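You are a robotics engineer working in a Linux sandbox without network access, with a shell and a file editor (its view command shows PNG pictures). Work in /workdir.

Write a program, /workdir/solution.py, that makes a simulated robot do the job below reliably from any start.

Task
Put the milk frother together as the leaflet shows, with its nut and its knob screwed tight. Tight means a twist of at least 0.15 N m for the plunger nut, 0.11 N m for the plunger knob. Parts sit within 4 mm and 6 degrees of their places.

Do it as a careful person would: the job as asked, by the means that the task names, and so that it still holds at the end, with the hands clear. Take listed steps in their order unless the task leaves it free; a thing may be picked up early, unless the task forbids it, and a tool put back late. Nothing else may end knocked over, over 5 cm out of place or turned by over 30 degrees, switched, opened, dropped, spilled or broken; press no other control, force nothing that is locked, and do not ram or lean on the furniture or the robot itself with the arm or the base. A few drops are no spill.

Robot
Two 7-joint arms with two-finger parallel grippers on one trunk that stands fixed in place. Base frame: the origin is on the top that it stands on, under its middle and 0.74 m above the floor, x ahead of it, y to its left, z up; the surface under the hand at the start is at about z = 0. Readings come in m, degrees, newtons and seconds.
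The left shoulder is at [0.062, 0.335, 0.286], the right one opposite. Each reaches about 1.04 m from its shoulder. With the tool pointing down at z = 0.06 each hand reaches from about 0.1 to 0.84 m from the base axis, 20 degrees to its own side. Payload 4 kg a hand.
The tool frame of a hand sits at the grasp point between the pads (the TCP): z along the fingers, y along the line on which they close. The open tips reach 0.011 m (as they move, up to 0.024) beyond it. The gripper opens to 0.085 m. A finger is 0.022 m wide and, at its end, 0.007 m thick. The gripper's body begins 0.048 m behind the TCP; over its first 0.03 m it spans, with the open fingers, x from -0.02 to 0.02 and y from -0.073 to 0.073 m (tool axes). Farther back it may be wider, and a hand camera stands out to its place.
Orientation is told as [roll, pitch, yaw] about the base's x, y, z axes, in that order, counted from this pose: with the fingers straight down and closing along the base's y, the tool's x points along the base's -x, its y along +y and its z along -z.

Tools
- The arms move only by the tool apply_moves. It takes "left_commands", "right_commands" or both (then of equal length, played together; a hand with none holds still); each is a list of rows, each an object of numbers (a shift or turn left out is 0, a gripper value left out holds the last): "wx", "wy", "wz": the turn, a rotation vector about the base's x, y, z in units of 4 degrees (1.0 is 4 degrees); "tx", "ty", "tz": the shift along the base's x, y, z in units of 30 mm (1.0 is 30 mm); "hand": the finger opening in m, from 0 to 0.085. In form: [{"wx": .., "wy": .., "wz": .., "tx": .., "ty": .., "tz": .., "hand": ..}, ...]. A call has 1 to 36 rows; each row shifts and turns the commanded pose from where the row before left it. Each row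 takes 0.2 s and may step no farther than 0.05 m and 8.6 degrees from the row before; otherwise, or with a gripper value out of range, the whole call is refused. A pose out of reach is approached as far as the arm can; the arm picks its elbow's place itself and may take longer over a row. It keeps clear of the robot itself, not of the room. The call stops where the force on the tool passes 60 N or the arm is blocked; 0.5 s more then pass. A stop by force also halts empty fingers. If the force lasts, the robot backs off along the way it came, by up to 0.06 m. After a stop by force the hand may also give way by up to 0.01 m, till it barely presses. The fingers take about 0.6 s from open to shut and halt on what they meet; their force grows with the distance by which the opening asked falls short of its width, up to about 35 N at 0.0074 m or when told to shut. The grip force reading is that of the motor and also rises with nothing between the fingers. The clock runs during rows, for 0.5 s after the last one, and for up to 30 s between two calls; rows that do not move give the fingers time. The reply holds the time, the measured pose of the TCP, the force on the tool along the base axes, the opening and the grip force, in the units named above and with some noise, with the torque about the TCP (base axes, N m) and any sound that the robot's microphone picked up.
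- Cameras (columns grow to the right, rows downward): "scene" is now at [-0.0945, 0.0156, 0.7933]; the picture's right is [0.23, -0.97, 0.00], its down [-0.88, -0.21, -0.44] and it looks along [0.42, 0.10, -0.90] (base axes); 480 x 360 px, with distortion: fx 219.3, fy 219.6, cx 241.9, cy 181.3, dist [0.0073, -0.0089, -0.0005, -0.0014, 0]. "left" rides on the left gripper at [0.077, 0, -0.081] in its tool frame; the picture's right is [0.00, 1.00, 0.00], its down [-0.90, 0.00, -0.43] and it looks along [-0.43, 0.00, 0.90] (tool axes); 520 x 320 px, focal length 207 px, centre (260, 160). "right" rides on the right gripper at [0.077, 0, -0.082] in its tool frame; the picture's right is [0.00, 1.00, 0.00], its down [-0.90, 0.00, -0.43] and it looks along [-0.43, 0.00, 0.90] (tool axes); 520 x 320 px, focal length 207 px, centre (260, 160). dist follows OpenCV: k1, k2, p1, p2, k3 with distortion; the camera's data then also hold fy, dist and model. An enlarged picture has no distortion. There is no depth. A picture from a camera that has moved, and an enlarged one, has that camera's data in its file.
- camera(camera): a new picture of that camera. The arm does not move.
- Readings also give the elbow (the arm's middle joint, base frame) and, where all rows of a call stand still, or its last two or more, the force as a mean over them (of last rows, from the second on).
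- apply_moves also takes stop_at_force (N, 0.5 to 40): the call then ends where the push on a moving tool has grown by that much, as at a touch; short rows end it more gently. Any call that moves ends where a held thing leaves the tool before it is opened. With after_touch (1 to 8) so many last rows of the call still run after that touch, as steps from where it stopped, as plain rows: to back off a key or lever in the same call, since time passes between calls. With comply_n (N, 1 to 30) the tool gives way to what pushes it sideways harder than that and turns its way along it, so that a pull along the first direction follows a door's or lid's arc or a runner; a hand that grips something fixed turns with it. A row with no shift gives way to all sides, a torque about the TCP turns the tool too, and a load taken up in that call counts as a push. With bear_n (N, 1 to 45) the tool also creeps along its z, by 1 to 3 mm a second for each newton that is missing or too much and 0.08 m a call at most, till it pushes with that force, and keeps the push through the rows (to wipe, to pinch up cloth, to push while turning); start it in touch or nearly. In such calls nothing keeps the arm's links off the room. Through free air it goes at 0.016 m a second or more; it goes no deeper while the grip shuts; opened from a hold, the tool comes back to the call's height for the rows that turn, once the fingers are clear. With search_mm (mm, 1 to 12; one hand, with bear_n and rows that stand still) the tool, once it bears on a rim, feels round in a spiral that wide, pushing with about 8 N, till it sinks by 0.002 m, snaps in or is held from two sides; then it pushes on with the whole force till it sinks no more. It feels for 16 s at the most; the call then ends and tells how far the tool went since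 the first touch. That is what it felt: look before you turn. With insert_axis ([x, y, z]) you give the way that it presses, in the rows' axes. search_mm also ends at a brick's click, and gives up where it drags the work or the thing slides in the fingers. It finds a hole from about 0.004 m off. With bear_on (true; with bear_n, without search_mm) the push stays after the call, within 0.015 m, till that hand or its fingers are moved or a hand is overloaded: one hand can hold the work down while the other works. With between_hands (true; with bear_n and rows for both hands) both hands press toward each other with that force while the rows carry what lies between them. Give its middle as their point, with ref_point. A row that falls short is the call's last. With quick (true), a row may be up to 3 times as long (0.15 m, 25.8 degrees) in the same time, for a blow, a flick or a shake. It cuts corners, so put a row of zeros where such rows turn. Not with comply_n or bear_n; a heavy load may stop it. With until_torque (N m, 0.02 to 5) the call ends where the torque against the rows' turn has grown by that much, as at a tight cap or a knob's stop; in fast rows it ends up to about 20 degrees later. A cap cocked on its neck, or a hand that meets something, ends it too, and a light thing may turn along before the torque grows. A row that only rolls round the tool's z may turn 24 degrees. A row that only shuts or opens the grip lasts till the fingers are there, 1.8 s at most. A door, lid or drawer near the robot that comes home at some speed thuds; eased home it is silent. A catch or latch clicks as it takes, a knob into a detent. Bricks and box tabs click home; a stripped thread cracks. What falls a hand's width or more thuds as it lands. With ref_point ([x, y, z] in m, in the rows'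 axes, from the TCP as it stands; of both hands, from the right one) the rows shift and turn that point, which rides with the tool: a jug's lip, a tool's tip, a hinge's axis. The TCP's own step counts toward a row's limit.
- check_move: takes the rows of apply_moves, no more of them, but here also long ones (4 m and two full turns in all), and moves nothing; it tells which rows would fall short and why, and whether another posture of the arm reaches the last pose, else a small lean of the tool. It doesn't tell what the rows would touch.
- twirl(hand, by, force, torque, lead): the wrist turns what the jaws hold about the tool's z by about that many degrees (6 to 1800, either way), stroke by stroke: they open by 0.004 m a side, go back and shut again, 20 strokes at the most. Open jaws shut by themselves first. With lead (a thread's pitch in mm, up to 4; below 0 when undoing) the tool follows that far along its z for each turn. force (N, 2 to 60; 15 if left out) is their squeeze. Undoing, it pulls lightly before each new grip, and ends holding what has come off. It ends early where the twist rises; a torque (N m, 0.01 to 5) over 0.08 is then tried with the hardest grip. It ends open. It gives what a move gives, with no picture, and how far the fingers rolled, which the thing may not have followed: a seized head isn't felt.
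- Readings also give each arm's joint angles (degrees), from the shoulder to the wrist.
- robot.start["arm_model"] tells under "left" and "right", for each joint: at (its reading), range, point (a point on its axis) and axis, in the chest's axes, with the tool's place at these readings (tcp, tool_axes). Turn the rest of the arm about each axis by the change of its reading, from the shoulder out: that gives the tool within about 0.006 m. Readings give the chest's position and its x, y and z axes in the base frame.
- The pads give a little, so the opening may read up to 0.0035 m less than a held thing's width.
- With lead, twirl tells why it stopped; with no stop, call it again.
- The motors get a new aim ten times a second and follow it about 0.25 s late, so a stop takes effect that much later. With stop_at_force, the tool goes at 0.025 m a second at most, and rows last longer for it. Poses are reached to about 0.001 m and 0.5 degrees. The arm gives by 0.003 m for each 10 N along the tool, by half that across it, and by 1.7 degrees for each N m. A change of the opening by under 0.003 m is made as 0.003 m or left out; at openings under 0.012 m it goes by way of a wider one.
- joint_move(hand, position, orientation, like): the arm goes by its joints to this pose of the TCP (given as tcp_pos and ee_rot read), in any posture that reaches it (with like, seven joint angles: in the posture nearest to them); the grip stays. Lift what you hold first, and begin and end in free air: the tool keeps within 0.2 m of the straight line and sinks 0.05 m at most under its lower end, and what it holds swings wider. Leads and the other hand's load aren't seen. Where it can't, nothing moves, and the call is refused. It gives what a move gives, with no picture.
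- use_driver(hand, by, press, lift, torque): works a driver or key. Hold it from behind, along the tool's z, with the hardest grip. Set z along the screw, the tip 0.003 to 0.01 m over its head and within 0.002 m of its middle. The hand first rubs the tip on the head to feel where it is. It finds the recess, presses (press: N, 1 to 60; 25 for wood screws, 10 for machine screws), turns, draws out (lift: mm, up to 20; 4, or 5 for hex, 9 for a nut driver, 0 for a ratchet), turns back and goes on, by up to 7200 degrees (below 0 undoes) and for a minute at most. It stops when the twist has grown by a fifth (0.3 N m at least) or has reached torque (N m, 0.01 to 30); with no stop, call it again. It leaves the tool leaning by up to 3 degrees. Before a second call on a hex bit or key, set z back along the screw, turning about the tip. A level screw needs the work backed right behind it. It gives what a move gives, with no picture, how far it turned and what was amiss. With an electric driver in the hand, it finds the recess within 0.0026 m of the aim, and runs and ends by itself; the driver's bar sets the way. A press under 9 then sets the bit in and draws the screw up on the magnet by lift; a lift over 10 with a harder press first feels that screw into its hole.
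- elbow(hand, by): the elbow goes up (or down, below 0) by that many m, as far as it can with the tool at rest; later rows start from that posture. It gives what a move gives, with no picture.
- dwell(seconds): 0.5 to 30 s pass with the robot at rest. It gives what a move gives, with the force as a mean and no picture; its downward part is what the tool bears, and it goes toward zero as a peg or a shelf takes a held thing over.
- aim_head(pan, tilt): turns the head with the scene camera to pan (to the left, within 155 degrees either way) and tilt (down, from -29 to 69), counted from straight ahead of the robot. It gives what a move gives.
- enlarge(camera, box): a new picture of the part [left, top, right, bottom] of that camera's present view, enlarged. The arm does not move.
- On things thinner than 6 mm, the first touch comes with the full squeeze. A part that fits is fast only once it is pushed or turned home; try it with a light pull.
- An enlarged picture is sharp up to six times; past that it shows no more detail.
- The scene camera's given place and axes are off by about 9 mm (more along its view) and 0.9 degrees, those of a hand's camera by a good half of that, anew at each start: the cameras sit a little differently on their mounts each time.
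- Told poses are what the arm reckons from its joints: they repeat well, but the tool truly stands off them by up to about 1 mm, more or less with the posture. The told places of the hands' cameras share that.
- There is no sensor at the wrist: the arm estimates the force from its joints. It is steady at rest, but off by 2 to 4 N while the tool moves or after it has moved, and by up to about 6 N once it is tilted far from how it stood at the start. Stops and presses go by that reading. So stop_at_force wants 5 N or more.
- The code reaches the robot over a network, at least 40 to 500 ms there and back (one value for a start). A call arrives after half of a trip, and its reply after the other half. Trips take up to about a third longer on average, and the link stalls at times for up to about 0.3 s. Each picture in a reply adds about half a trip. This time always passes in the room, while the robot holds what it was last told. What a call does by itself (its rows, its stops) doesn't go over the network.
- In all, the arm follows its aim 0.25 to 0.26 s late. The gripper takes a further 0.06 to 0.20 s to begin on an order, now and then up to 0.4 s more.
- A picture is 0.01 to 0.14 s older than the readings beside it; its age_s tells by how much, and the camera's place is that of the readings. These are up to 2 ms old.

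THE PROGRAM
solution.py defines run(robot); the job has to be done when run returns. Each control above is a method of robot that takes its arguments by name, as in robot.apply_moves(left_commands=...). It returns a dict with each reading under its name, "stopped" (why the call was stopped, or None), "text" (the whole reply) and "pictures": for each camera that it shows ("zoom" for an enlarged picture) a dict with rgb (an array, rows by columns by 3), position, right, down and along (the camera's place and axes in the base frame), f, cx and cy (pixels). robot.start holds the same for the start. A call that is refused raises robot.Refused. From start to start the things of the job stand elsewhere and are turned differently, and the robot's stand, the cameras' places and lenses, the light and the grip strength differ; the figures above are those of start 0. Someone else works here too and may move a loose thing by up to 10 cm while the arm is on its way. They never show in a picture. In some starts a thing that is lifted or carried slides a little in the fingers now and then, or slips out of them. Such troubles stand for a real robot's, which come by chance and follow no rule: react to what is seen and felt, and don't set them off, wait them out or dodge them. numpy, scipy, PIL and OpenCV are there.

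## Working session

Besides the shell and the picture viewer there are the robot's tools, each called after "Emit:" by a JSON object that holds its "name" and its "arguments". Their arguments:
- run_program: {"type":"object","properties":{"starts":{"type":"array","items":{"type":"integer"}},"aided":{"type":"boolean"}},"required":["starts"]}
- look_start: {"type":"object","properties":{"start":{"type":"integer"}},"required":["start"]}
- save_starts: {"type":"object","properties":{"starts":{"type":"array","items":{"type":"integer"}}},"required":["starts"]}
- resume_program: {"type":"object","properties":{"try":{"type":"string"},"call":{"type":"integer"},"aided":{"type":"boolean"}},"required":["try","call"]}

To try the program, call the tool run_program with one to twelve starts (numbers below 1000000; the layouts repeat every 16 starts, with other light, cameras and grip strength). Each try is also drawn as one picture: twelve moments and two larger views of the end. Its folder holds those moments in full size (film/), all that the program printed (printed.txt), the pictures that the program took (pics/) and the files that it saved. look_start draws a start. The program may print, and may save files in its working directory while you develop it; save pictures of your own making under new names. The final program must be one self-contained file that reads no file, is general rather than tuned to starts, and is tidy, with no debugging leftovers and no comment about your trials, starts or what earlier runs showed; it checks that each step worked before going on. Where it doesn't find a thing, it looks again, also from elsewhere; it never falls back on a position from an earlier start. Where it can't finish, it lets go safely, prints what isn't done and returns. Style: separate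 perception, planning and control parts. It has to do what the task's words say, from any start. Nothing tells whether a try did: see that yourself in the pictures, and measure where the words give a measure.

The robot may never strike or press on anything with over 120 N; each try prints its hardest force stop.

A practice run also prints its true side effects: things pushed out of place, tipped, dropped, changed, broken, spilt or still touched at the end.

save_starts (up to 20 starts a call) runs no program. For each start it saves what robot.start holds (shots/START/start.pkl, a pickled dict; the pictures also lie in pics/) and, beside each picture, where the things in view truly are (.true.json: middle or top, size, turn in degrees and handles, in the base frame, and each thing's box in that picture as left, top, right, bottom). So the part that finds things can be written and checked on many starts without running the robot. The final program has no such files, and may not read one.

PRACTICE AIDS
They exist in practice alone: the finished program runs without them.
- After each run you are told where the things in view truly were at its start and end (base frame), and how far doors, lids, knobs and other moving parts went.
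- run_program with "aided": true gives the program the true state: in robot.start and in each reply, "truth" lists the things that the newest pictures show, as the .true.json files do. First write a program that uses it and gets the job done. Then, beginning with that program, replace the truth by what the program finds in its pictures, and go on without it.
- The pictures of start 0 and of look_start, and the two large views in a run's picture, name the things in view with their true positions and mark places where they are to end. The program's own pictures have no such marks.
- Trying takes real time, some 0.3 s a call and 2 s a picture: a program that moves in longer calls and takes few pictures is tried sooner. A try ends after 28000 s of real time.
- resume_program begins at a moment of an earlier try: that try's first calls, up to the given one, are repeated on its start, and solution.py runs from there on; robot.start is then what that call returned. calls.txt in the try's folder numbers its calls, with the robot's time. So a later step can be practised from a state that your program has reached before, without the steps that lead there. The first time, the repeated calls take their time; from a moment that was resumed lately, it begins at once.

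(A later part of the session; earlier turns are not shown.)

```bash
cd /workdir; ls; wc -l src/* solution.py; diff -r src /tmp/src_041 | head -200
```

```text
dev
pics
runs
shots
solution.py
src
start0
   150 src/a_geometry.py
   104 src/b_parts.py
   234 src/c1_find.py
   112 src/c2_fit.py
    58 src/c3_jug.py
    98 src/c4_places.py
   491 src/d_planning.py
   254 src/e_control.py
   322 src/f_lookout.py
   394 src/g_job.py
  2197 solution.py
  4414 total
diff -r src/a_geometry.py /tmp/src_041/a_geometry.py
11d10
< from copy import copy
diff -r src/c1_find.py /tmp/src_041/c1_find.py
16,20d15
< def warmth(rgb):
<     """The knob has more of this than the table, in shade as in light."""
<     return hues(rgb) @ np.float32([0.5, -1])
< 
< 
82,87d76
<     def of_warmth(self):
<         """The same view in shades of warmth, with the table a middle grey."""
<         view = copy(self)
<         view.rgb, view.blurs = np.dstack([np.maximum(400 * warmth(self.rgb) - 100, 0)] * 3), {}
<         return view
< 
127c116
<     """How well the picture shows a ball at each of these places, by its outline and by its warmth."""
---
>     """How well the picture shows the outline of a ball at each of these places."""
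130,139c119,125
<     outline = centres[..., None, :] + radius * outward
< 
<     def either_side(image, way):
<         return [view.sample(image, outline + side * way, cv2.BORDER_REPLICATE) for side in (-1, 1)]
< 
<     across, along = (length(after - before) / (before.mean(-1) + 20)
<                      for before, after in (either_side(view.blurred(0.8), 0.0013 * way) for way in (outward, along)))
<     inside, outside = either_side(warmth(view.blurred(1.5)), 0.0045 * outward)
<     warmer = np.clip((inside.mean(-1) - np.percentile(outside, 95, axis=-1)) / 0.1, 0, 1)
<     return (np.mean((across - along) / (across + along + 0.05), -1) + warmer) / 2
---
>     outline, contrasts = centres[..., None, :] + radius * outward, []
>     for way in (outward, along):
>         before, after = (view.sample(view.blurred(0.8), outline + step * way, cv2.BORDER_REPLICATE)
>                          for step in (-0.0013, 0.0013))
>         contrasts.append(length(after - before) / (before.mean(-1) + 20))
>     across, along = contrasts
>     return np.mean((across - along) / (across + along + 0.05), -1)
diff -r src/c4_places.py /tmp/src_041/c4_places.py
4,6d3
<     views = [view, view.of_warmth()] if name == KNOB else [view]
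<     small = part.radius < 0.02
<     level = 10 if small else 2.5
9,10c6,7
<         places, scores = fit(views, part, guesses, np.diag([0.003, 0.003, 0.002]), 12)
<         scores = scores - 0.03 * small * (angle(places[:, :3, 2], UP) > level)
---
>         places, scores = fit([view], part, guesses, np.diag([0.003, 0.003, 0.002]), 12)
>         scores = scores - 0.03 * (angle(places[:, :3, 2], UP) > 3) * (part.radius < 0.02)
15c12
<     if angle(place[:3, 2], UP) < level:
---
>     if angle(place[:3, 2], UP) < 2.5:
diff -r src/f_lookout.py /tmp/src_041/f_lookout.py
5,6c5,7
< # The share of an outline that a picture has to bear out: of a bare circle, a part in the open, a part on the rod.
< CLEAR, SURE, FAINT = 0.5, 0.4, 0.22
---
> # The share of an outline that a picture has to bear out: of a bare circle, of a part in the open,
> # of one that is thin or has the colour of the table, and of one that is half hidden on the rod.
> CLEAR, SURE, FAIR, FAINT = 0.5, 0.4, 0.31, 0.22
161c162
<         """Look closely at a loose part; tell whether it is there, below the hand."""
---
>         """Look closely at a loose part; tell whether it is there."""
163,164d163
<         if length((middle - origin(arm.pose)) * FLAT) > 0.2:
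<             return False
168,169c167
<             beside = (seen + [middle])[0] + 0.003 * heading([0, 90, 180, 270])
<             for guess in (*seen[:2], middle, *beside):
---
>             for guess in seen[:2] + [middle]:
171c169
<                 if score > SURE:
---
>                 if score > (FAIR if name == KNOB else SURE):
185c183
<         for guesses, enough in ((known, SURE), (ways_to_topple(view, grid), (SURE + FAINT) / 2)):
---
>         for guesses, enough in ((known, SURE), (ways_to_topple(view, grid), FAIR)):
```

```bash
cd /workdir; cat /tmp/k16.py; echo ------; cat /tmp/k17.py; echo -----; cat dev/build.sh; echo ----; cat dev/ld.py
```

```text
exec(open('/workdir/dev/ld.py').read())
run='041_start329'; t=np.array([.167,-.056,.013]); ims=[]
for c in (179,234,240,186,192,198,203,208,217,224):
    v=View(zoom(run,c)); mid=v.slide(v.eye+v.camera[:3,:3]@np.r_[(v.size/2-v.centre)/v.focal,1],.012)
    S=[v.slide(s,mid[2]) for _,s in sightings(v,PARTS[NUT],table_grid(mid,.04))]
    res=[lying_place(v,NUT,g,upright(mid-.007*UP)) for g in S[:2]+[mid]]
    print(c,[round(s,2) for s,_ in sightings(v,PARTS[NUT],table_grid(mid,.04))][:2],[(round(s,2),round(angle(p[:3,2],UP))) for p,s in res])
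    pl,sc=max(res,key=lambda r:r[1])
    im=bgr(v,'%d %.2f'%(c,sc)); p,_,seen_=outline(PARTS[NUT],pl,v.eye); dots(im,v.project(p[seen_])); ims.append(im)
sheet(ims[:3],3)
------
exec(open('/workdir/dev/ld.py').read())
D=pickle.load(open('/tmp/knobs.pkl','rb')); R=[]
for d in D[int(sys.argv[1])::2]:
    if (d['run'],d['c']) in (('041_start324',408),('036_start140',413)): continue
    v=View.__new__(View); v.__dict__=dict(d['v']); v.rgb=np.float32(v.rgb); v.blurs={}
    mid=d['t'] if d['true'] else v.slide(v.eye+v.camera[:3,:3]@np.r_[(v.size/2-v.centre)/v.focal,1],.012)
    SS=sightings(v,PARTS[KNOB],table_grid(mid,.04)); S=[v.slide(s,mid[2]) for _,s in SS]
    res=[]
    for g in (*S[:2],mid,*((S+[mid])[0]+.003*heading([0,90,180,270]))):
        res.append(lying_place(v,KNOB,g,upright(mid-.012*UP)))
        if res[-1][1]>SURE: break
    pl,s=max(res,key=lambda r:r[1]); m=carry(pl,[.013*UP])[0]; want=0 if round(d['t'][2]*1000)%10==3 else d['tilt']
    R.append((d['true'],d['t'][2]<.02,float(s),angle(pl[:3,2],UP),length((m-d['t'])[:2]),m[2]-d['t'][2],d,len(res),SS[0][0] if SS else 0,want))
for name,sel in (('wood',[r for r in R if r[0] and r[1]]),('board',[r for r in R if r[0] and not r[1]])):
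    print(name,len(sel),'scores',np.sort([r[2] for r in sel])[:6].round(2),'sight',np.sort([r[8] for r in sel])[:6].round(2),'tries',max(r[7] for r in sel),'err',np.percentile([r[4]*1e3 for r in sel],[50,90,100]).round(1),
      'odd',[(r[6]['run'][:3]+'_'+r[6]['run'][9:],r[6]['c'],round(r[2],2),round(r[3]),round(r[9]),round(r[4]*1e3),round(r[5]*1e3)) for r in sel if abs(r[3]-r[9])>5 or abs(r[5])>.004])
F=sorted([(round(r[2],2),round(r[8],2),r[6]['run'][9:],r[6]['c']) for r in R if not r[0]],reverse=True); print('false',len(F),F[:5])
-----
#!/bin/bash
# build solution.py; with "trace" the development trace is appended; a second argument lists toppling tests
cd /workdir; cat src/*.py > solution.py; if [ "$1" = trace ]; then cat dev/trace.py >> solution.py; fi
if [ -n "$2" ]; then sed "s/{INJECT}/{$2}/" dev/inject.py >> solution.py; fi
python -m py_compile solution.py && rm -rf __pycache__; wc -l solution.py
----
import glob,pickle,sys,time
exec(''.join(open(f).read() for f in sorted(glob.glob('/workdir/src/[a-g]*.py')))+open('/workdir/dev/stub.py').read())
def recs(pattern='02[14]*'):
    for f in sorted(glob.glob(f'/workdir/runs/{pattern}/rec.pkl')): yield f.split('/')[-2],pickle.load(open(f,'rb'))
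def truth_of(r):
    sc=Scene(); use_truth(sc,list(r['truth'].values())); return sc
def sheet(ims,n,out='/workdir/dev/m.png',sc=1):
    ims=[cv2.resize(i,None,fx=sc,fy=sc,interpolation=cv2.INTER_AREA) if sc!=1 else i for i in ims]
    h=max(i.shape[0] for i in ims); w=max(i.shape[1] for i in ims)
    ims=[np.pad(i,((0,h-i.shape[0]),(0,w-i.shape[1]),(0,0))) for i in ims]
    while len(ims)%n: ims.append(ims[0]*0)
    cv2.imwrite(out,np.vstack([np.hstack(ims[i:i+n]) for i in range(0,len(ims),n)]))
def bgr(v,text=''):
    im=np.ascontiguousarray(v.rgb[:,:,::-1]).clip(0,255).astype(np.uint8); cv2.putText(im,text,(3,14),0,.45,(0,255,255),1); return im
def dots(im,px,c=(255,0,255),r=1):
    for p in np.reshape(px,(-1,2)):
        if np.abs(p).max()<5000: cv2.circle(im,(int(round(p[0]*16)),int(round(p[1]*16))),int(r*16),c,-1,cv2.LINE_AA,4)
def mounts(name,rec):
    import os
    f=f'/tmp/mount_{name}.pkl'
    if os.path.exists(f): return pickle.load(open(f,'rb'))
    M={}
    for side in('left','right'):
        cal=[r for r in rec if r['tag']=='cal' and r['cam']==side]
        if len(cal)<5: continue
        views=[View(r['picture']) for r in cal]; jug=truth_of(cal[0]).things[JUG]; tp=origin(jug)
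        mid=[v.slide(sightings(v,JUG,table_grid(tp,.09))[0][1],.115) for v in views]
        m,c,sh=fit_rim(views,mid,np.repeat([5,.6],3)); M[side]=m
        views=[View(r['picture'],m) for r in cal]
        print(name,side,(origin(m)*1e3).round(1),((c-tp)*1e3).round(1),round(sh,2),[int((handle_bearing(v,c-.105*UP)-np.degrees(np.arctan2(jug[1,0],jug[0,0]))+180)%360-180) for v in [views]])
    pickle.dump(M,open(f,'wb')); return M
import json,re
def pic(run,n,name='zoom'):
    b=f'/workdir/runs/{run}/pics/%03d_{name}'%n; d=json.load(open(b+'.json')); d['rgb']=cv2.imread(b+'.png')[:,:,::-1]
    return d
def first_truth(run):
    T={}
    for l in open(f'/workdir/runs/{run}/trace.txt'):
        m=re.search(r'\* truth (.*?) (\[.*?\]) (\S+) (\[.*\])',l)
        if m and m.group(1) not in T: T[m.group(1)]=dict(name=m.group(1),centre=eval(m.group(2)),yaw=float(m.group(3)),size=eval(m.group(4)))
    return T
def zoom(run,call):
    calls=[int(l.split()[0]) for l in open(f'/workdir/runs/{run}/calls.txt') if l.split()[-1]=='enlarge']
    pics=sorted(int(f.split('/')[-1].split('_')[0]) for f in glob.glob(f'/workdir/runs/{run}/pics/*_zoom.json'))
    return pic(run,pics[calls.index(call)])
def trace(run): return open(f'/workdir/runs/{run}/trace.txt').read().split('\n')
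def vec(s): return np.array(s.split(),float)/1000
_M={}
SEAT=pose([.077,0,-.081],axes(np.array([-.43,0,.9]),np.array([0,1.,0])))
def tview(run,call,side=None,errors=np.zeros(9)):
    p=zoom(run,call); return View(p,errors,origin(View(p).told@np.linalg.inv(SEAT)))
def mounts_of(run):
    "the hand cameras' mounts, worked out again from the calibration pictures"
    if run not in _M:
        calls=[int(l.split()[0]) for l in open(f'/workdir/runs/{run}/calls.txt') if l.split()[-1]=='enlarge']; M={}; side=None
        for l in trace(run):
            m=re.search(r'> calibrate (\w+)',l)
            if m: side=m.group(1)
            m=re.search(r' calibrated .* errors (\[.*?\])',l)
            if m: M[side]=np.array(eval(m.group(1)))
            m=re.search(r'^ *(\d+) .* rim \[(.*?)\] share',l)
            if m and side and int(run[:3])<34:
                k=calls.index(int(m.group(1))); views=[tview(run,c,side) for c in calls[k-(5 if int(run[:3])>32 else 4):k+1]]; rim=vec(m.group(2))
                mids=[([v.slide(s,rim[2]) for _,s in sightings(v,JUG_TOP,table_grid(rim,.05))]+[rim])[0] for v in views]
                M[side]=camera_errors(views,mids)[0]; side=None
        _M[run]=M
    return _M[run]
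def seen(run,call):
    "the view of that call, with its mount; the side is taken from the last trace line that names one"
    side=None
    for l in trace(run):
        if l[:4].strip().isdigit() and int(l[:4])>=call: break
        m=re.search(r'> (?:see_\w+|inspect|nut_gap) (left|right)',l)
        if m: side=m.group(1)
    return tview(run,call,side,mounts_of(run)[side])
```

```bash
cd /workdir; cat src/f_lookout.py; cat src/c4_places.py
```

```text
# ======================================================================================
# Looking: the cameras keep the scene up to date
# ======================================================================================

# The share of an outline that a picture has to bear out: of a bare circle, a part in the open, a part on the rod.
CLEAR, SURE, FAINT = 0.5, 0.4, 0.22


class Lookout:
    def __init__(self, rig):
        self.rig, self.scene = rig, rig.scene
        self.leads = {name: [] for name in PARTS if name != LOADED}     # of loose parts: (score, middle)
        self.misses = []        # (name, place) where a close look found nothing
        self.lost = set()       # the parts that have left the hand unseen
        self.sides = []         # the arms whose cameras are calibrated

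    def middle(self, name):
        return carry(self.scene.things[name], [PARTS[name].middle * UP])[0]

    def know(self, name, place):
        self.scene.things[name] = place
        self.leads[name] = [(1.0, self.middle(name))]

    def forget(self, name):
        """A part no longer lies where it did."""
        self.leads.pop(name, None)
        self.scene.things.pop(name, None)
        if name == LOADED:
            self.scene.things.pop(PLUNGER, None)

    def doubt(self, name):
        """A part is not where it was thought to be."""
        middle = self.middle(name)
        self.misses.append((name, middle))
        self.leads[name] = [lead for lead in self.leads[name] if length(lead[1] - middle) > 0.02]
        del self.scene.things[name]
        self.follow_leads(name)

    def follow_leads(self, name):
        """Take a part to be where it was seen best."""
        if not self.leads[name]:
            self.scene.things.pop(name, None)
            return
        middle = max(self.leads[name], key=lambda lead: lead[0])[1]
        if name not in self.scene.things or length((middle - self.middle(name)) * FLAT) > 0.012:
            self.scene.things[name] = upright(middle * FLAT + self.scene.ground(middle) * UP)

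    def in_sight(self, view, name, middle):
        """Whether neither the robot nor another thing stands between the camera and a part at that place."""
        line = np.c_[middle + np.linspace(0, 0.8, 50)[:, None] * (view.eye - middle), np.zeros(50)]
        return gap(line, self.rig.balls()) > 0 and (name == JUG or self.scene.room_to_things(line, (name,)) > 0)

    def glance(self, camera, point, span):
        """Look round a point for all the loose parts. The jug, once measured, is left to closer looks."""
        view = camera.look(point, span)
        if camera.name in self.sides:
            self.scene.board.refine(view)
        grid = table_grid(point, 0.7 * span)
        for name, leads in self.leads.items():
            if name == JUG and len(self.sides) == len(SIDES):
                continue
            for index, (score, middle) in enumerate(leads):
                searched = np.abs(middle - point)[:2].max() < 0.7 * span - 0.05 and view.shows(middle)
                if searched and self.in_sight(view, name, middle):
                    leads[index] = (score / 2, middle)
            for score, middle in sightings(view, PARTS[name], grid):
                score *= 1 if self.in_sight(view, name, middle) else 0.4
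                score *= 0.3 ** sum(length(middle - miss) < 0.02 for missed, miss in self.misses if missed == name)
                on_leaflet = name != JUG and self.scene.backdrop.depth(middle) > 0.02
                if self.scene.board.outside(middle) < 0.25 and not on_leaflet:
                    leads.append((score, middle))
            leads[:] = [lead for lead in leads if lead[0] > (0.04 if name == PLUNGER else 0.1)]
            self.follow_leads(name)
        if PLUNGER in self.leads and not self.well_seen(PLUNGER):
            self.see_toppled(view, grid)

    def scan(self):
        for point in carry(self.scene.board.place, [(along, 0, 0) for along in (0, -0.27, 0.27)]):
            self.glance(self.rig.head, point, 0.45)

    def survey(self):
        """Find the board and the parts with the head's camera, turning the head where need be."""
        for pan in (None, 20, -20, 60, -60):
            if pan is not None:
                self.rig.link.call('aim_head', pan=pan, tilt=60)
            view = self.rig.head.look()
            try:
                board = Board(view)
            except Trouble:
                continue
            feet = [(*arm.chain.foot, 0.13) for arm in self.rig.arms.values()]
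            self.scene.lay_out(board, Backdrop(view, board), np.r_[feet, self.rig.balls()])
            self.scan()
            return
        raise Trouble('the board is not in view')

    def visit(self, point, height=0.33):
        """Look at a place with whichever hand gets there best."""
        plan = self.rig.planner.look(self.sides or SIDES, point, height)
        if plan is None or not self.rig.make_room(plan):
            return None
        arm = self.rig.start(plan, 'look round')
        self.glance(arm.camera, point, 0.35)
        return arm

    def well_seen(self, name):
        return any(score > PARTS[name].plain for score, _ in self.leads[name])

    def check_lead(self, name):
        """Go and look at the place where a part is thought to be."""
        arm = self.visit(self.middle(name) * FLAT)
        if name in self.scene.things and not self.well_seen(name):
            if arm is None or name == JUG:
                self.doubt(name)
            else:
                self.inspect(arm, name)

    def whereabouts(self, name):
        """Where a loose part is; while that is in doubt, the head and then the hands search the table."""
        if not self.well_seen(name):
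            self.scan()
        places = [(0, 0), (0.25, 0), (-0.25, 0), (0, -0.2), (0.3, -0.2), (-0.3, -0.2), (0.42, 0.1), (-0.42, 0.1)]
        for point in carry(self.scene.board.place, np.c_[places, np.zeros(len(places))]):
            if name in self.scene.things and not self.well_seen(name):
                self.check_lead(name)
            if self.well_seen(name):
                return self.scene.things[name]
            self.visit(point)
        self.misses = [miss for miss in self.misses if miss[0] != name]
        if name in self.lost:
            self.lose(name)
        raise Trouble(f'the {name} is nowhere to be seen')

    def confirm(self, arm, name):
        """Look round the place of a loose part; tell whether it still seems to lie there."""
        middle = self.middle(name)
        self.glance(arm.camera, middle * FLAT, 0.3)
        if name in self.scene.things and length((self.middle(name) - middle) * FLAT) < 0.025:
            return True
        self.misses.append((name, middle))
        return False

    def peer(self):
        """Look down into the jug with an empty hand; return its arm."""
        for _ in range(3):
            arm = self.rig.begin(self.rig.planner.peer(self.sides), 'look into the jug')
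            if self.see_jug(arm):
                return arm
        raise Trouble('the jug does not stay in its place')

    def lose(self, name):
        """A part has left the hand. Unless it is in its place in the jug, it has to be searched for."""
        self.forget(name)
        self.lost.add(name)
        self.leads[name] = []
        with suppress(Trouble):
            if self.in_place(self.peer(), name):
                del self.leads[name]

    def inspect(self, arm, name):
        """Look closely at a loose part; tell whether it is there, below the hand."""
        part, middle = PARTS[name], self.middle(name)
        if length((middle - origin(arm.pose)) * FLAT) > 0.2:
            return False
        if name != PLUNGER or not self.toppled():
            view = arm.camera.look(middle, 2 * part.radius + 0.04)
            seen = [view.slide(seen, middle[2]) for _, seen in sightings(view, part, table_grid(middle, 0.04))]
            beside = (seen + [middle])[0] + 0.003 * heading([0, 90, 180, 270])
            for guess in (*seen[:2], middle, *beside):
                place, score = lying_place(view, name, guess, self.scene.things[name])
                if score > SURE:
                    self.know(name, place)
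                    return True
        if name == PLUNGER and self.see_toppled(arm.camera.look(middle, 0.34), table_grid(middle, 0.2)):
            return True
        self.doubt(name)
        return False

    def toppled(self):
        return PLUNGER in self.scene.things and self.scene.things[PLUNGER][2, 2] < 0

    def see_toppled(self, view, grid):
        """Tell whether the plunger is seen lying on its side, about as it was seen before or else anywhere."""
        known = ways_near(self.scene.things[PLUNGER]) if self.toppled() else []
        for guesses, enough in ((known, SURE), (ways_to_topple(view, grid), (SURE + FAINT) / 2)):
            if len(guesses):
                places, scores = fit([view], TOPPLED, guesses, np.diag([0.003, 0.003, 0.001]), 1.5, 0.004)
                if scores.max() > enough:
                    self.know(PLUNGER, places[np.argmax(scores)])
                    return True
        return False

    def jug_in(self, view, near, reach):
        """The foot of the jug, if that is seen within reach of a place, and whether the lid is on it."""
        rims = [view.slide(seen, self.scene.ground(seen) + RIM_HEIGHT)
                for _, seen in sightings(view, JUG_TOP, table_grid(near, reach))[:3]]
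        for rim in [near + RIM_HEIGHT * UP] + rims:
            rim, radius, share = rim_circle(view, rim)
            if share > CLEAR:
                lidded = radius > (PARTS[JUG].radius + PARTS[LID].radius) / 2
                return view.slide(rim, rim[2] + LID_RISE * lidded) * FLAT + (rim[2] - RIM_HEIGHT) * UP, lidded
        return None, False

    def calibrate(self, side):
        """Find the errors of a hand's camera, from pictures of the jug's rim."""
        for _ in range(4):
            before = origin(self.whereabouts(JUG))
            plan = self.rig.planner.calibration(side)
            arm = self.rig.begin(plan, 'look at the jug')
            arm.grip(0.085)
            self.glance(arm.camera, before + 0.05 * UP, 0.3)
            shift = origin(self.whereabouts(JUG)) - before
            if length(shift) > 0.035 or length(origin(arm.pose) - origin(plan.stations[0])) > 0.01:
                continue
            rim, views, middles = before + shift + RIM_HEIGHT * UP, [], []
            for station in plan.stations:
                arm.go(shifted(station, shift))
                views.append(arm.camera.look(rim, 0.16))
                seen = sightings(views[-1], JUG_TOP, table_grid(rim, 0.05))
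                middles.append(rim_circle(views[-1], views[-1].slide(seen[0][1], rim[2]) if seen else rim)[0])
            errors, rim, share = camera_errors(views, middles)
            if share > CLEAR:
                arm.camera.errors = errors
                for view in views:
                    view.camera = corrected(view.told, errors, view.tcp)
                foot = rim - RIM_HEIGHT * UP
                self.know(JUG, pose(foot, rotation(handle_bearing(views, foot) * UP)))
                self.scene.board.refine(arm.camera.look())
                self.sides.append(side)
                return
        raise Trouble(f'the {side} camera did not get a good view of the jug')

    def see_jug(self, arm):
        """Look at the jug from close above; tell whether it stands near where it was thought to."""
        jug = self.scene.things[JUG]
        for span in (0.17, 0.4):
            view = arm.camera.look(origin(jug) + RIM_HEIGHT * UP, span)
            foot, _ = self.jug_in(view, origin(jug), span / 2)
            if foot is not None:
                moved = length(foot - origin(jug)) > 0.01
                frame = rotation(handle_bearing([view], foot) * UP) if moved else jug[:3, :3]
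                self.know(JUG, pose(foot, frame))
                if PLUNGER not in self.leads and PLUNGER in self.scene.things:
                    self.scene.things[PLUNGER] = shifted(self.scene.things[PLUNGER], foot - origin(jug))
                return not moved
        raise Trouble('the jug is not in view')

    def see_rod(self, arm, foot):
        """The foot of the plunger, told by its tip, when it stands near that place."""
        view = arm.camera.look(foot + ROD_LENGTH * UP, 0.03)
        foot, score = standing_place([view], ROD_END, foot, 0.005, 0)
        if score < SURE:
            raise Trouble('the tip of the rod is not in view')
        return foot

    def see_rod_in_jug(self, arm):
        foot = self.see_rod(arm, origin(self.scene.things[JUG]) + JUG_FLOOR * UP)
        self.scene.things[PLUNGER] = upright(foot)
        return foot

    def in_place(self, arm, name):
        """Whether a part is where it belongs in the jug, for a hand that looks straight down into that."""
        if name == KNOB:
            return self.see_knob(arm) is not None
        try:
            foot = self.see_rod_in_jug(arm)
        except Trouble:
            return False
        if name in (PLUNGER, LOADED):
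            return True
        seat = foot + SEATS[name] * UP
        view = arm.camera.look(seat, 0.11)
        if name == LID:
            return self.jug_in(view, origin(self.scene.things[JUG]), 0.02)[1]
        heights = [0] if name == NUT else np.arange(0, 0.07, 0.01)
        return any(colour_round_rod(view, seat + height * UP) == PARTS[name].colour for height in heights)

    def see_from_side(self, arm, name, near, across, along):
        """Where a part on the rod is, for a hand that looks from the side."""
        part = PARTS[name]
        view = arm.camera.look(near + part.middle * UP, 2 * part.radius + 0.01)
        seen, score = standing_place([view], part, near, across, along, behind_fingers(arm.pose, arm.opening, view.eye))
        if score < FAINT:
            raise Trouble(f'the {name} is not in view on the rod')
        return seen

    def nut_gap(self, arm, sieve):
        nut = self.see_from_side(arm, NUT, sieve + (SEATS[NUT] - SEATS[FINE] + NUT_THREAD / 2) * UP, 0.002, 0.004)
        return nut[2] - sieve[2] - (SEATS[NUT] - SEATS[FINE])

    def see_mesh(self, arm, foot):
        """How the fine sieve is turned on the plunger that stands there."""
        middle = foot + (SEATS[FINE] + PARTS[FINE].disc / 2) * UP
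        return mesh_bearing(arm.camera.look(middle, 0.075), middle)

    def see_knob(self, arm):
        """Where the knob is on the rod, or None."""
        near = origin(self.scene.things[PLUNGER]) + (SEATS[KNOB] + 0.003) * UP
        view = arm.camera.look(near + PARTS[KNOB].middle * UP, 0.05)
        knob, score = standing_place([view], PARTS[KNOB], near, 0.001, 0.004)
        return knob if score > SURE else None

    def see_knob_round(self, arm, near):
        """The same from two sides, while the wrist goes back round the knob."""
        views = []
        for wrist in (0, -WRIST_END):
            arm.wind_to(wrist)
            views.append(arm.camera.look(near + PARTS[KNOB].middle * UP, 0.05))
        knob, score = standing_place(views, PARTS[KNOB], near, 0.002, 0.002)
        return knob if score > SURE else None

    def see_grasp(self, arm, part, grasp):
        """The pose in the tool frame of a held part that had this one."""
        tool = arm.pose
        if arm.holds(part):
            view = arm.camera.look(carry(tool @ grasp, [part.middle * UP])[0], 2 * part.radius + 0.02)
            place, score = held_place(view, part, tool @ grasp, tool, arm.opening)
            if score > SURE:
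                return np.linalg.inv(tool) @ place
        raise Trouble(f'the {part.name} is not in the hand as it should be')


def lying_place(view, name, middle, place):
    """How a part lies that is seen there and was thought to be at that place, and how sure that is."""
    part = PARTS[name]
    views = [view, view.of_warmth()] if name == KNOB else [view]
    small = part.radius < 0.02
    level = 10 if small else 2.5
    for _ in range(2):
        guesses = np.r_[ways_to_lie(name, view, middle), [place]]
        places, scores = fit(views, part, guesses, np.diag([0.003, 0.003, 0.002]), 12)
        scores = scores - 0.03 * small * (angle(places[:, :3, 2], UP) > level)
        place = places[np.argmax(scores)]
        middle = carry(place, [part.middle * UP])[0]
    if part.reversible and place[2, 2] < 0:
        place = turned(place, 180 * place[:3, 0], middle)
    if angle(place[:3, 2], UP) < level:
        ground = BOARD_TOP * (origin(place)[2] > BOARD_TOP / 2)
        if abs(origin(place)[2] - ground) < 0.004:
            place = upright(view.slide(middle, ground + part.middle) - part.middle * UP)
    return place, scores.max()


def ways_to_topple(view, grid):
    """The ways in which the plunger may lie on its side, if a straight grey line crosses the bare ground."""
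    grid, bearings = grid + 0.025 * UP, np.arange(0, 180, 2)
    grey, ground = (view.sample(view.kinds[kind], grid) for kind in ('grey', 'ground'))
    scores = np.array([line_mean(grey, bearing, 0) * line_mean(ground, bearing, -0.009)
                       * line_mean(ground, bearing, 0.009) for bearing in bearings])
    index, row, column = np.unravel_index(scores.argmax(), scores.shape)
    ways, wheel_at, under_wheel, under_tip = (values.ravel() for values in np.meshgrid(
        (0, 180), np.arange(-0.105, -0.045, 0.004), (0, BOARD_TOP), (0, BOARD_TOP)))
    ways = heading(bearings[index] + ways)
    wheels = view.slide(grid[row, column] + wheel_at[:, None] * ways, under_wheel + 0.032)
    tips = view.slide(grid[row, column] + (wheel_at[:, None] + ROD_LENGTH) * ways, under_tip + 0.003)
    return pose(wheels, axes(tips - wheels, UP))[view.shows(wheels) & (scores.max() > 0.6)]


def ways_near(place):
    """The ways in which the plunger may lie on its side close to that place."""
    swung = turned(place, np.outer((-6, 0, 6), UP), carry(place, [TOPPLED.middle * UP])[0])
    return shifted(swung[:, None], table_grid(0 * UP, 0.025)[::3, ::3].reshape(-1, 3)).reshape(-1, 4, 4)


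def behind_fingers(tool, opening, eye):
    """A test of which points the fingers hide from the eye."""
    def hidden(points):
        local = (points - origin(tool)) @ tool[:3, :3]
        way = unit((eye - points) @ tool[:3, :3])
        x, y, z = np.moveaxis(local[..., None, :] + np.arange(0, 0.06, 0.003)[:, None] * way[..., None, :], -1, 0)
        half_width = np.where(z > -0.012, PAD_HALF_WIDTH + 0.0015, 0.022)
        return ((np.abs(x) < half_width) & (np.abs(y) > opening / 2 - 0.0008) & (z < FINGERTIP + 0.001)).any(-1)
    return hidden


def held_place(view, part, place, tool, opening):
    """Where a held part is that may have slid or swung between the pads, and how sure that is."""
    x, y, z = tool[:3, :3].T
    down = unit(y * y[2] - UP)
    sunk = np.outer(np.arange(0, 2 * part.reach + 0.002, 0.002), down)
    slid = np.array([across * x + along * z for across in (0, -0.004, 0.004) for along in (0, -0.003, 0.004)])
    hidden, found = behind_fingers(tool, opening, view.eye), []
    for slides, sideways, swings, tilt, doubt in ((sunk, 0.0003, [0], 0.2, 0), (slid, 0.002, [0], 0.2, 0.04),
                                                  (slid, 0.002, [0, -3, 3, -8, 8, -16, 16, -30, 30], 6, 0.07)):
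        swung = turned(place, np.outer(swings, y), carry(place, [part.grip * UP])[0])
        guesses = shifted(swung[:, None], slides).reshape(-1, 4, 4)
        play = np.c_[sideways * np.cross(y, down), 0.002 * y, 0.002 * down]
        places, scores = fit([view], part, guesses, play, tilt, 0.0025, hidden)
        found.append((places[np.argmax(scores)], scores.max() - doubt))
    return max(found, key=lambda result: result[1])


def colour_round_rod(view, middle):
    """The colour that is seen close round the rod at that place in the jug, where all colours are pale."""
    ring = view.sample(view.blurred(0.8), middle + 0.0065 * heading(np.arange(0, 360, 15)))
    hue = HUES['grey'] + 2.5 * (np.median(hues(ring), 0) - HUES['grey'])
    return min(('black', 'red', 'yellow', 'blue'), key=lambda colour: length(hue - HUES.get(colour, HUES['grey'])))


def mesh_bearing(view, middle):
    """The direction, up to quarter turns, in which the wires of the level fine sieve run."""
    steps = np.arange(-96, 96) * 0.0003
    offsets = steps[:, None, None] * heading(0) + steps[None, :, None] * heading(90)
    mesh = view.sample(view.rgb, middle + offsets).mean(-1)
    mesh = (mesh - cv2.GaussianBlur(mesh, (0, 0), 4)) * (np.abs(length(offsets) - 0.021) < 0.007)
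    waves = np.fft.fftfreq(512, 0.0003)
    waves = waves[:, None] + 1j * waves[None, :]
    power = np.abs(np.fft.fft2(mesh, (512, 512))) ** 4 * (np.abs(np.abs(waves) * MESH_PITCH - 1) < 0.15)
    return np.degrees(np.angle(np.sum(power * waves ** 4))) / 4


def standing_place(views, part, foot, across, along, hidden=None):
    """Where an upright part is that may be so far from `foot` across and along its axis, and how sure that is."""
    sideways, upward = (np.arange(-spread, spread + 1e-6, 0.002) for spread in (across, along))
    guesses = upright(foot + np.array([(x, y, z) for x in sideways for y in sideways for z in upward]))
    play = np.diag(np.clip((across, across, along), 0.0001, 0.002))
    places, scores = fit(views, part, guesses, play, 0.3, 0.0015, hidden)
    return origin(places[np.argmax(scores)]), scores.max()
```

```bash
cd /workdir; cat src/g_job.py
```

```text
# ======================================================================================
# The job
# ======================================================================================

PITCH = 0.001               # of both threads
# Where a hole is felt for, from where it is seen.
NUDGES = np.r_[np.zeros((2, 3)), 0.0012 * heading([0, 180, 90, 270]), 0.0022 * heading([45, 225, 135, 315])]
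PASSING_ON = 40.0           # the cost of standing a part on the board for the other hand
PRESS = 23.0                # on the wheel, so that it holds about 0.2 N m before it slips round
WEDGE_HEIGHT = 0.0375       # of the TCP over the knob's underside, with the fingertips on its shoulder
KNOB_TWIST = 0.1            # the least that the wrist reads of the twist of a tight knob at rest (N m)


class Job:
    def __init__(self, robot):
        self.rig = Rig(robot)
        self.scene, self.planner, self.lookout = self.rig.scene, self.rig.planner, Lookout(self.rig)
        self.arm = self.held = self.grasp = None       # the arm, the part free in its hand, its pose there

    def steps(self):
        """What is to be done, in the leaflet's order."""
        yield 'find the parts', self.find_parts
        yield 'put the plunger into the jug', lambda: self.fit(PLUNGER, self.into_jug)
        for name in (COARSE, SPACER, FINE, NUT):
            yield f'put the {name} on the rod', lambda name=name: self.fit(name, self.onto_rod)
        yield 'screw the nut tight', self.screw_nut
        yield 'put the plunger back into the jug', lambda: self.fit(LOADED, self.into_jug)
        yield 'put the lid on', lambda: self.fit(LID, self.onto_rod)
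        yield 'screw the knob on tight', self.screw_knob

    def find_parts(self):
        for arm in self.rig.arms.values():
            arm.go(shifted(arm.pose, (0.36 - origin(arm.pose)[2]) * UP))
        self.lookout.survey()
        for side in SIDES:
            if side not in self.lookout.sides:
                self.lookout.calibrate(side)

    # ---------------------------------------------------------------- Taking and putting down

    def best_pick(self, name, sides):
        """The plan for one of these hands, unless the other one had better bring the part onto the board."""
        place = self.scene.things[name]
        plan = self.planner.pick(sides, name, place)
        if plan is None or (plan.cost > PASSING_ON and self.scene.board.outside(origin(place)) > 0):
            best = self.planner.pick(SIDES, name, place)
            if plan is None or best.cost + PASSING_ON < plan.cost:
                return best
        return plan

    def approach(self, name, sides):
        """Bring a hand to where it is ready to take a loose part; return it with its plan."""
        for detours in range(8):
            place = self.lookout.whereabouts(name)
            plan = self.best_pick(name, sides)
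            if plan is None:
                arm = self.lookout.visit(origin(place), TRAVEL_HEIGHT)
                if arm is None:
                    self.lookout.doubt(name)
                elif name in self.scene.things:
                    self.lookout.inspect(arm, name)
                continue
            arm = self.rig.begin(plan, f'reach the {name}')
            arm.grip(PARTS[name].as_it_lies(place).width + FINGER_ROOM)
            if not self.lookout.confirm(arm, name):
                continue
            arm.go(plan.stations[1])
            if self.lookout.inspect(arm, name):
                plan = self.planner.pick([arm.side], name, self.scene.things[name], near=arm.pose)
                if plan is not None and plan.cost < (self.best_pick(name, sides) or plan).cost + 3 + 6 * detours:
                    foreseen = arm.chain.follow(route(*plan.stations[:2]), plan.joints)[0][-1]
                    if np.abs(foreseen - arm.joints)[[2, 4, 6]].max() < 45 + 15 * detours:
                        return arm, plan
            arm.go(raised(arm.pose))
        raise Trouble(f'no way was found to take the {name}')

    def take(self, arm, name, place, stations):
        """Shut the hand on a part and lift it."""
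        part = PARTS[name].as_it_lies(place)
        above, ready, tool = stations
        if abs(arm.opening - part.width - FINGER_ROOM) > 0.005:
            arm.grip(part.width + FINGER_ROOM)
        arm.settle(ready, backed(tool, 0.015))
        reached = arm.reach(tool)
        if reached:
            arm.grip(SHUT)
        if not (reached and arm.holds(part)):
            self.planner.failed_grasps.append(tool)
            raise Trouble(f'the hand missed the {name}' if reached else f'something is in the way to the {name}')
        self.arm, self.held, self.grasp = arm, part, np.linalg.inv(arm.pose) @ place
        self.lookout.forget(name)
        arm.go(ready, above, step=0.015)
        self.check_grasp()

    def check_grasp(self):
        self.grasp = self.lookout.see_grasp(self.arm, self.held, self.grasp)
        if self.held.reversible and self.grasp[2, 2] > 0:
            self.grasp = turned(self.grasp, 180 * self.grasp[:3, 0], carry(self.grasp, [self.held.middle * UP])[0])

    def well_held(self):
        """Whether the part is held the way to fit it, and not merely by its end."""
        deep = carry(self.grasp, [self.held.grip * UP])[0, 2] < FINGERTIP + 0.004
        return self.held is PARTS[self.held.name] and deep and angle(self.grasp[:3, 2], -UP) <= self.held.lean

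    def pick(self, name, sides):
        """Take a loose part in one of these hands. If it lies badly for that, it is first stood on the board."""
        for _ in range(6):
            if self.held is None:
                arm, plan = self.approach(name, sides)
                self.take(arm, name, self.scene.things[name], plan.stations)
            if self.well_held() and self.arm.side in sides:
                return self.arm
            self.set_down()
        raise Trouble(f'the {name} could not be taken straight')

    def set_down(self, *wished):
        """Stand the held part on the board, at the spot wished for if it can be."""
        arm, part = self.arm, self.held
        choices = [spot[None] for spot in wished] + [self.planner.free_spots(0.18)[:12:2], self.planner.free_spots(0.3)]
        plans = (self.planner.set_down(arm.side, part, self.grasp, spots) for spots in choices)
        plan = next(filter(None, plans), None)
        self.rig.begin(plan, f'put the {part.name} down')
        tool = plan.stations[1]
        arm.go(shifted(tool, 0.04 * UP))
        arm.lower(tool)
        spot = origin(tool @ self.grasp) * FLAT
        self.lookout.know(part.name, upright(spot + self.scene.ground(spot) * UP))
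        self.held = None
        arm.withdraw()

    # ---------------------------------------------------------------- Fitting

    def fit(self, name, put):
        """Take a part, unless it is in its place already, put it there and see that it is there."""
        if name in self.lookout.leads or self.held is not None:
            arm = self.pick(name, self.planner.fitters(PARTS[name]) or SIDES)
            put(arm)
            self.held = None
            if angle(arm.pose[:3, 2], -UP) > 12 or not self.lookout.in_place(arm, name):
                self.lookout.lose(name)
        if name in self.lookout.leads:
            raise Trouble(f'the {name} is not in its place')

    def go_to_jug(self, part):
        """Go to where the camera sees past a held part to the jug; return that pose."""
        for _ in range(4):
            self.rig.begin(self.planner.fitting(self.arm.side, part, self.grasp), f'fit the {part.name}')
            if part.name == KNOB:
                tip = origin(self.scene.things[PLUNGER]) + ROD_LENGTH * UP
                self.arm.wind_to(-WRIST_END)
                self.arm.go(aimed(self.arm.pose, tip, ROD_IN_VIEW))
            if self.lookout.see_jug(self.arm):
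                return self.arm.pose
        raise Trouble('the jug does not stay in its place')

    def tool_for(self, foot):
        """The tool pose, turned as little as may be, that has the held part upright at that place."""
        self.check_grasp()
        if not self.well_held():
            raise Trouble(f'the {self.held.name} has moved in the fingers')
        return pose(foot, axes(UP, (self.arm.pose @ self.grasp)[:3, 0])) @ np.linalg.inv(self.grasp)

    def into_jug(self, arm):
        for nudge in NUDGES:
            self.go_to_jug(self.held)
            floor = origin(self.scene.things[JUG]) + JUG_FLOOR * UP
            tool = self.tool_for(floor + nudge)
            arm.settle(shifted(tool, (RIM_HEIGHT + 0.03) * UP), shifted(tool, RIM_HEIGHT * UP))
            arm.lower(tool)
            if origin(arm.pose)[2] < origin(tool)[2] + 0.015:
                arm.release()
                arm.go(raised(arm.pose), aimed(tool, floor + ROD_LENGTH * UP, ROD_IN_VIEW))
                return
            arm.go(raised(arm.pose, self.held.name))
        raise Trouble(f'the {self.held.name} does not go down into the jug')

    def start_on_rod(self, arm):
        """Set the held part's bore over the rod's tip; return the pose from which the rod was seen."""
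        outlook = self.go_to_jug(self.held)
        for nudge in NUDGES:
            tip = self.lookout.see_rod_in_jug(arm) + ROD_LENGTH * UP
            tool = self.tool_for(tip + nudge)
            arm.settle(shifted(tool, 0.02 * UP), shifted(tool, 0.003 * UP))
            arm.touch(shifted(tool, -0.009 * UP))
            if origin(arm.pose)[2] < origin(tool)[2] - 0.003:
                return outlook
            arm.go(shifted(tool, 0.02 * UP), outlook)
        raise Trouble(f'the {self.held.name} does not go onto the rod')

    def onto_rod(self, arm):
        """Take a part down the rod and through the middle of the jug's mouth, and let it slide to its seat."""
        outlook = self.start_on_rod(arm)
        start = arm.pose
        mouth = shifted(start, origin(self.scene.things[JUG]) + (RIM_HEIGHT + 0.006) * UP - origin(start @ self.grasp))
        arm.touch(mouth, 0.005)
        for nudge in NUDGES:
            arm.touch(shifted(mouth, nudge), 0.005)
            arm.touch(shifted(mouth, nudge - 0.023 * UP), 0.002)
            if origin(arm.pose)[2] < origin(mouth)[2] - 0.0105:
                arm.release()
                arm.go(shifted(start, 0.03 * UP), outlook)
                return
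        raise Trouble(f'the {self.held.name} does not go into the jug')

    # ---------------------------------------------------------------- The nut

    def out_of_jug(self, side):
        for _ in range(4):
            plan = self.planner.pick([side], LOADED, self.scene.things[PLUNGER])
            arm = self.rig.begin(plan, 'reach the rod')
            arm.grip(PARTS[LOADED].width + FINGER_ROOM)
            if self.lookout.see_jug(arm):
                before = origin(self.scene.things[PLUNGER])
                foot = self.lookout.see_rod_in_jug(arm)
                self.take(arm, LOADED, upright(foot), shifted(plan.stations, foot - before))
                return
        raise Trouble('the jug does not stay in its place')

    def hands_to_plunger(self):
        """Stand the plunger where both hands get at it; return the hand above it and the other hand's plan."""
        for _ in range(4):
            if self.held is not None:
                self.set_down()
            out = LOADED in self.lookout.leads
            pair = self.planner.two_hands(origin(self.lookout.whereabouts(LOADED))) if out else None
            if pair is None:
                side, spot = self.planner.workplace(self.scene.things[LOADED if out else PLUNGER])
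                if out:
                    self.pick(LOADED, [side])
                else:
                    self.out_of_jug(side)
                self.set_down(spot)
                continue
            before = origin(self.scene.things[LOADED])
            self.rig.begin(pair[1], 'reach the nut')
            top = self.rig.start(self.planner.twirl(pair[0].side, before, past=True), 'reach the rod')
            self.lookout.glance(top.camera, before, 0.3)
            if LOADED in self.scene.things and self.lookout.inspect(top, LOADED):
                shift = origin(self.scene.things[LOADED]) - before
                if length(shift) < 0.008:
                    return top, replace(pair[1], stations=shifted(pair[1].stations, shift))
        raise Trouble('the plunger could not be stood where both hands get at it')

    def screw_nut(self):
        """One hand holds the nut while the other turns the rod up through it; then the nut is turned tight."""
        top, wrench = self.hands_to_plunger()
        side = self.rig.arms[wrench.side]
        _, ready, at_nut = wrench.stations[:3]
        foot = origin(self.scene.things[LOADED])
        side.grip(PARTS[NUT].width + FINGER_ROOM)
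        side.go(ready)
        nut = self.lookout.see_from_side(side, NUT, foot + (SEATS[NUT] + NUT_THREAD / 2) * UP, 0.004, 0.004)
        side.settle(shifted(at_nut, nut - foot - (SEATS[NUT] + NUT_THREAD) * UP))
        self.grip_nut(side)
        self.run_nut_down(top, side, foot)
        self.turn_nut_tight(top, side, foot)
        top.withdraw()
        side.go(ready, wrench.stations[0])

    def grip_nut(self, arm):
        arm.grip(SHUT)
        if not arm.holds(PARTS[NUT]):
            raise Trouble('the hand missed the nut')

    def run_nut_down(self, top, side, foot):
        """The sieves rise with each stroke until they meet the nut."""
        top.grip(0.016)
        top.wind_to(WRIST_END)
        foot = self.lookout.see_rod(top, foot)
        tool = pose(foot + (ROD_LENGTH - 0.004) * UP, axes(-UP, top.pose[:3, 0]))
        top.settle(backed(tool, 0.04), tool)
        fine, idle = foot + SEATS[FINE] * UP, 0
        for _ in range(14):
            top.grip(SHUT)
            top.spin(2 * WRIST_END, PITCH * 2 * WRIST_END / 360)
            top.grip(0.016)
            before, fine = fine, self.lookout.see_from_side(side, FINE, fine, 0.002, 0.002)
            idle = idle + 1 if fine[2] - before[2] < PITCH / 3 else 0
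            if idle >= 2 and self.lookout.nut_gap(side, fine) < 0.0015:
                return
            top.wind_to(WRIST_END)
        raise Trouble('the nut does not run down its thread')

    def turn_nut_tight(self, top, side, foot):
        """The rod is pressed down so that the wheel holds on the board. The nut is tight when it turns that along."""
        top.go(backed(top.pose, 0.045))
        top.grip(SHUT)
        side.touch(shifted(side.pose, -(NUT_THREAD + 0.002) * UP), 0.001)
        side.grip(PARTS[NUT].width + 0.01)
        foot = self.lookout.see_rod(top, foot)
        top.settle(shifted(pose(foot, top.pose[:3, :3]), (ROD_LENGTH + FINGERTIP + 0.002) * UP))
        start, slipped = side.pose, 0.0
        with top.pressing(PRESS, top.upthrust()):
            bearing = self.lookout.see_mesh(top, foot)
            for _ in range(10):
                self.grip_nut(side)
                arc = turned(side.pose, np.linspace(0, -WRENCH_TURN, 7)[:, None] * UP, foot)
                side.move(rows_along(arc))
                side.grip(PARTS[NUT].width + 0.01)
                side.settle(*arc[::-3], start)
                before, bearing = bearing, self.lookout.see_mesh(top, foot)
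                slipped += (before - bearing + 45) % 90 - 45
                if slipped > 45:
                    break
        if slipped < 20:
            raise Trouble('the nut does not get tight')

    # ---------------------------------------------------------------- The knob

    def start_knob(self, arm):
        outlook = self.start_on_rod(arm)
        self.held = None
        self.turn_knob(arm)
        arm.go(raised(arm.pose), outlook)

    def turn_knob(self, arm):
        """One stroke. A light push keeps the plunger from turning along."""
        arm.grip(SHUT)
        arm.sink(0.002)
        arm.wind_to(WRIST_END, -PITCH * 2 * WRIST_END / 360)
        arm.release()

    def turn_knob_tight(self, arm, knob):
        """The fingertips press on the knob's shoulder, so that the wheel holds in the jug; tell whether it is tight."""
        arm.settle(pose(knob + WEDGE_HEIGHT * UP, axes(-UP, arm.pose[:3, 0])))
        unloaded = arm.upthrust()
        arm.grip(SHUT)
        with arm.pressing(PRESS, unloaded):
            arm.spin(-45, step=5)
            twist, gripped = arm.twist(), arm.holds(PARTS[KNOB])
            arm.grip(PARTS[KNOB].width + 0.012)
        return gripped and twist - arm.twist() > KNOB_TWIST

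    def screw_knob(self):
        """The knob sinks with each stroke until it is on its seat."""
        self.fit(KNOB, self.start_knob)
        arm, part = self.arm, PARTS[KNOB]
        self.go_to_jug(part)
        arm.grip(part.width + 0.012)
        knob, heights = self.lookout.see_knob(arm), []
        while knob is not None and len(heights) < 16:
            heights.append(knob[2] - origin(self.scene.things[PLUNGER])[2] - SEATS[KNOB])
            if len(heights) < 4 or heights[-3] - heights[-1] > 0.7 * PITCH or heights[-1] > 0.002:
                tool = pose(knob + (part.grip - part.reach + FINGERTIP) * UP, axes(-UP, arm.pose[:3, 0]))
                arm.settle(backed(tool, 0.035 * (len(heights) == 1)), tool)
                self.turn_knob(arm)
            elif self.turn_knob_tight(arm, knob):
                arm.withdraw()
                return
            knob = self.lookout.see_knob_round(arm, knob)
        arm.withdraw()
        self.lookout.lose(KNOB)
        raise Trouble('the knob does not get tight')

    # ---------------------------------------------------------------- Trouble

    def let_go(self):
        """Put down what is held, take both hands out of the way and see where the jug stands."""
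        if self.held is not None and self.arm.holds(self.held):
            with reported():
                self.arm.go(raised(self.arm.pose, self.held.name))
                self.set_down()
        for arm in sorted(self.rig.arms.values(), key=lambda arm: -origin(arm.pose)[2]):
            with reported():
                arm.withdraw()
        if self.held is not None and not self.arm.holds(self.held):
            self.lookout.lose(self.held.name)
            self.held = None
        with reported():
            self.rig.retire()

    def attempt(self, task, step):
        for _ in range(8):
            with reported(f'Trying to {task}: '):
                step()
                return True
            self.let_go()
        return False


@contextmanager
def reported(preface=''):
    try:
        yield
    except Trouble as trouble:
        print(f'{preface}{trouble}')


def run(robot):
    job = Job(robot)
    steps = list(job.steps())
    while steps and job.attempt(*steps[0]):
        del steps[0]
    print('Not done: ' + '; '.join(task for task, _ in steps) if steps else 'The frother is put together.')
```

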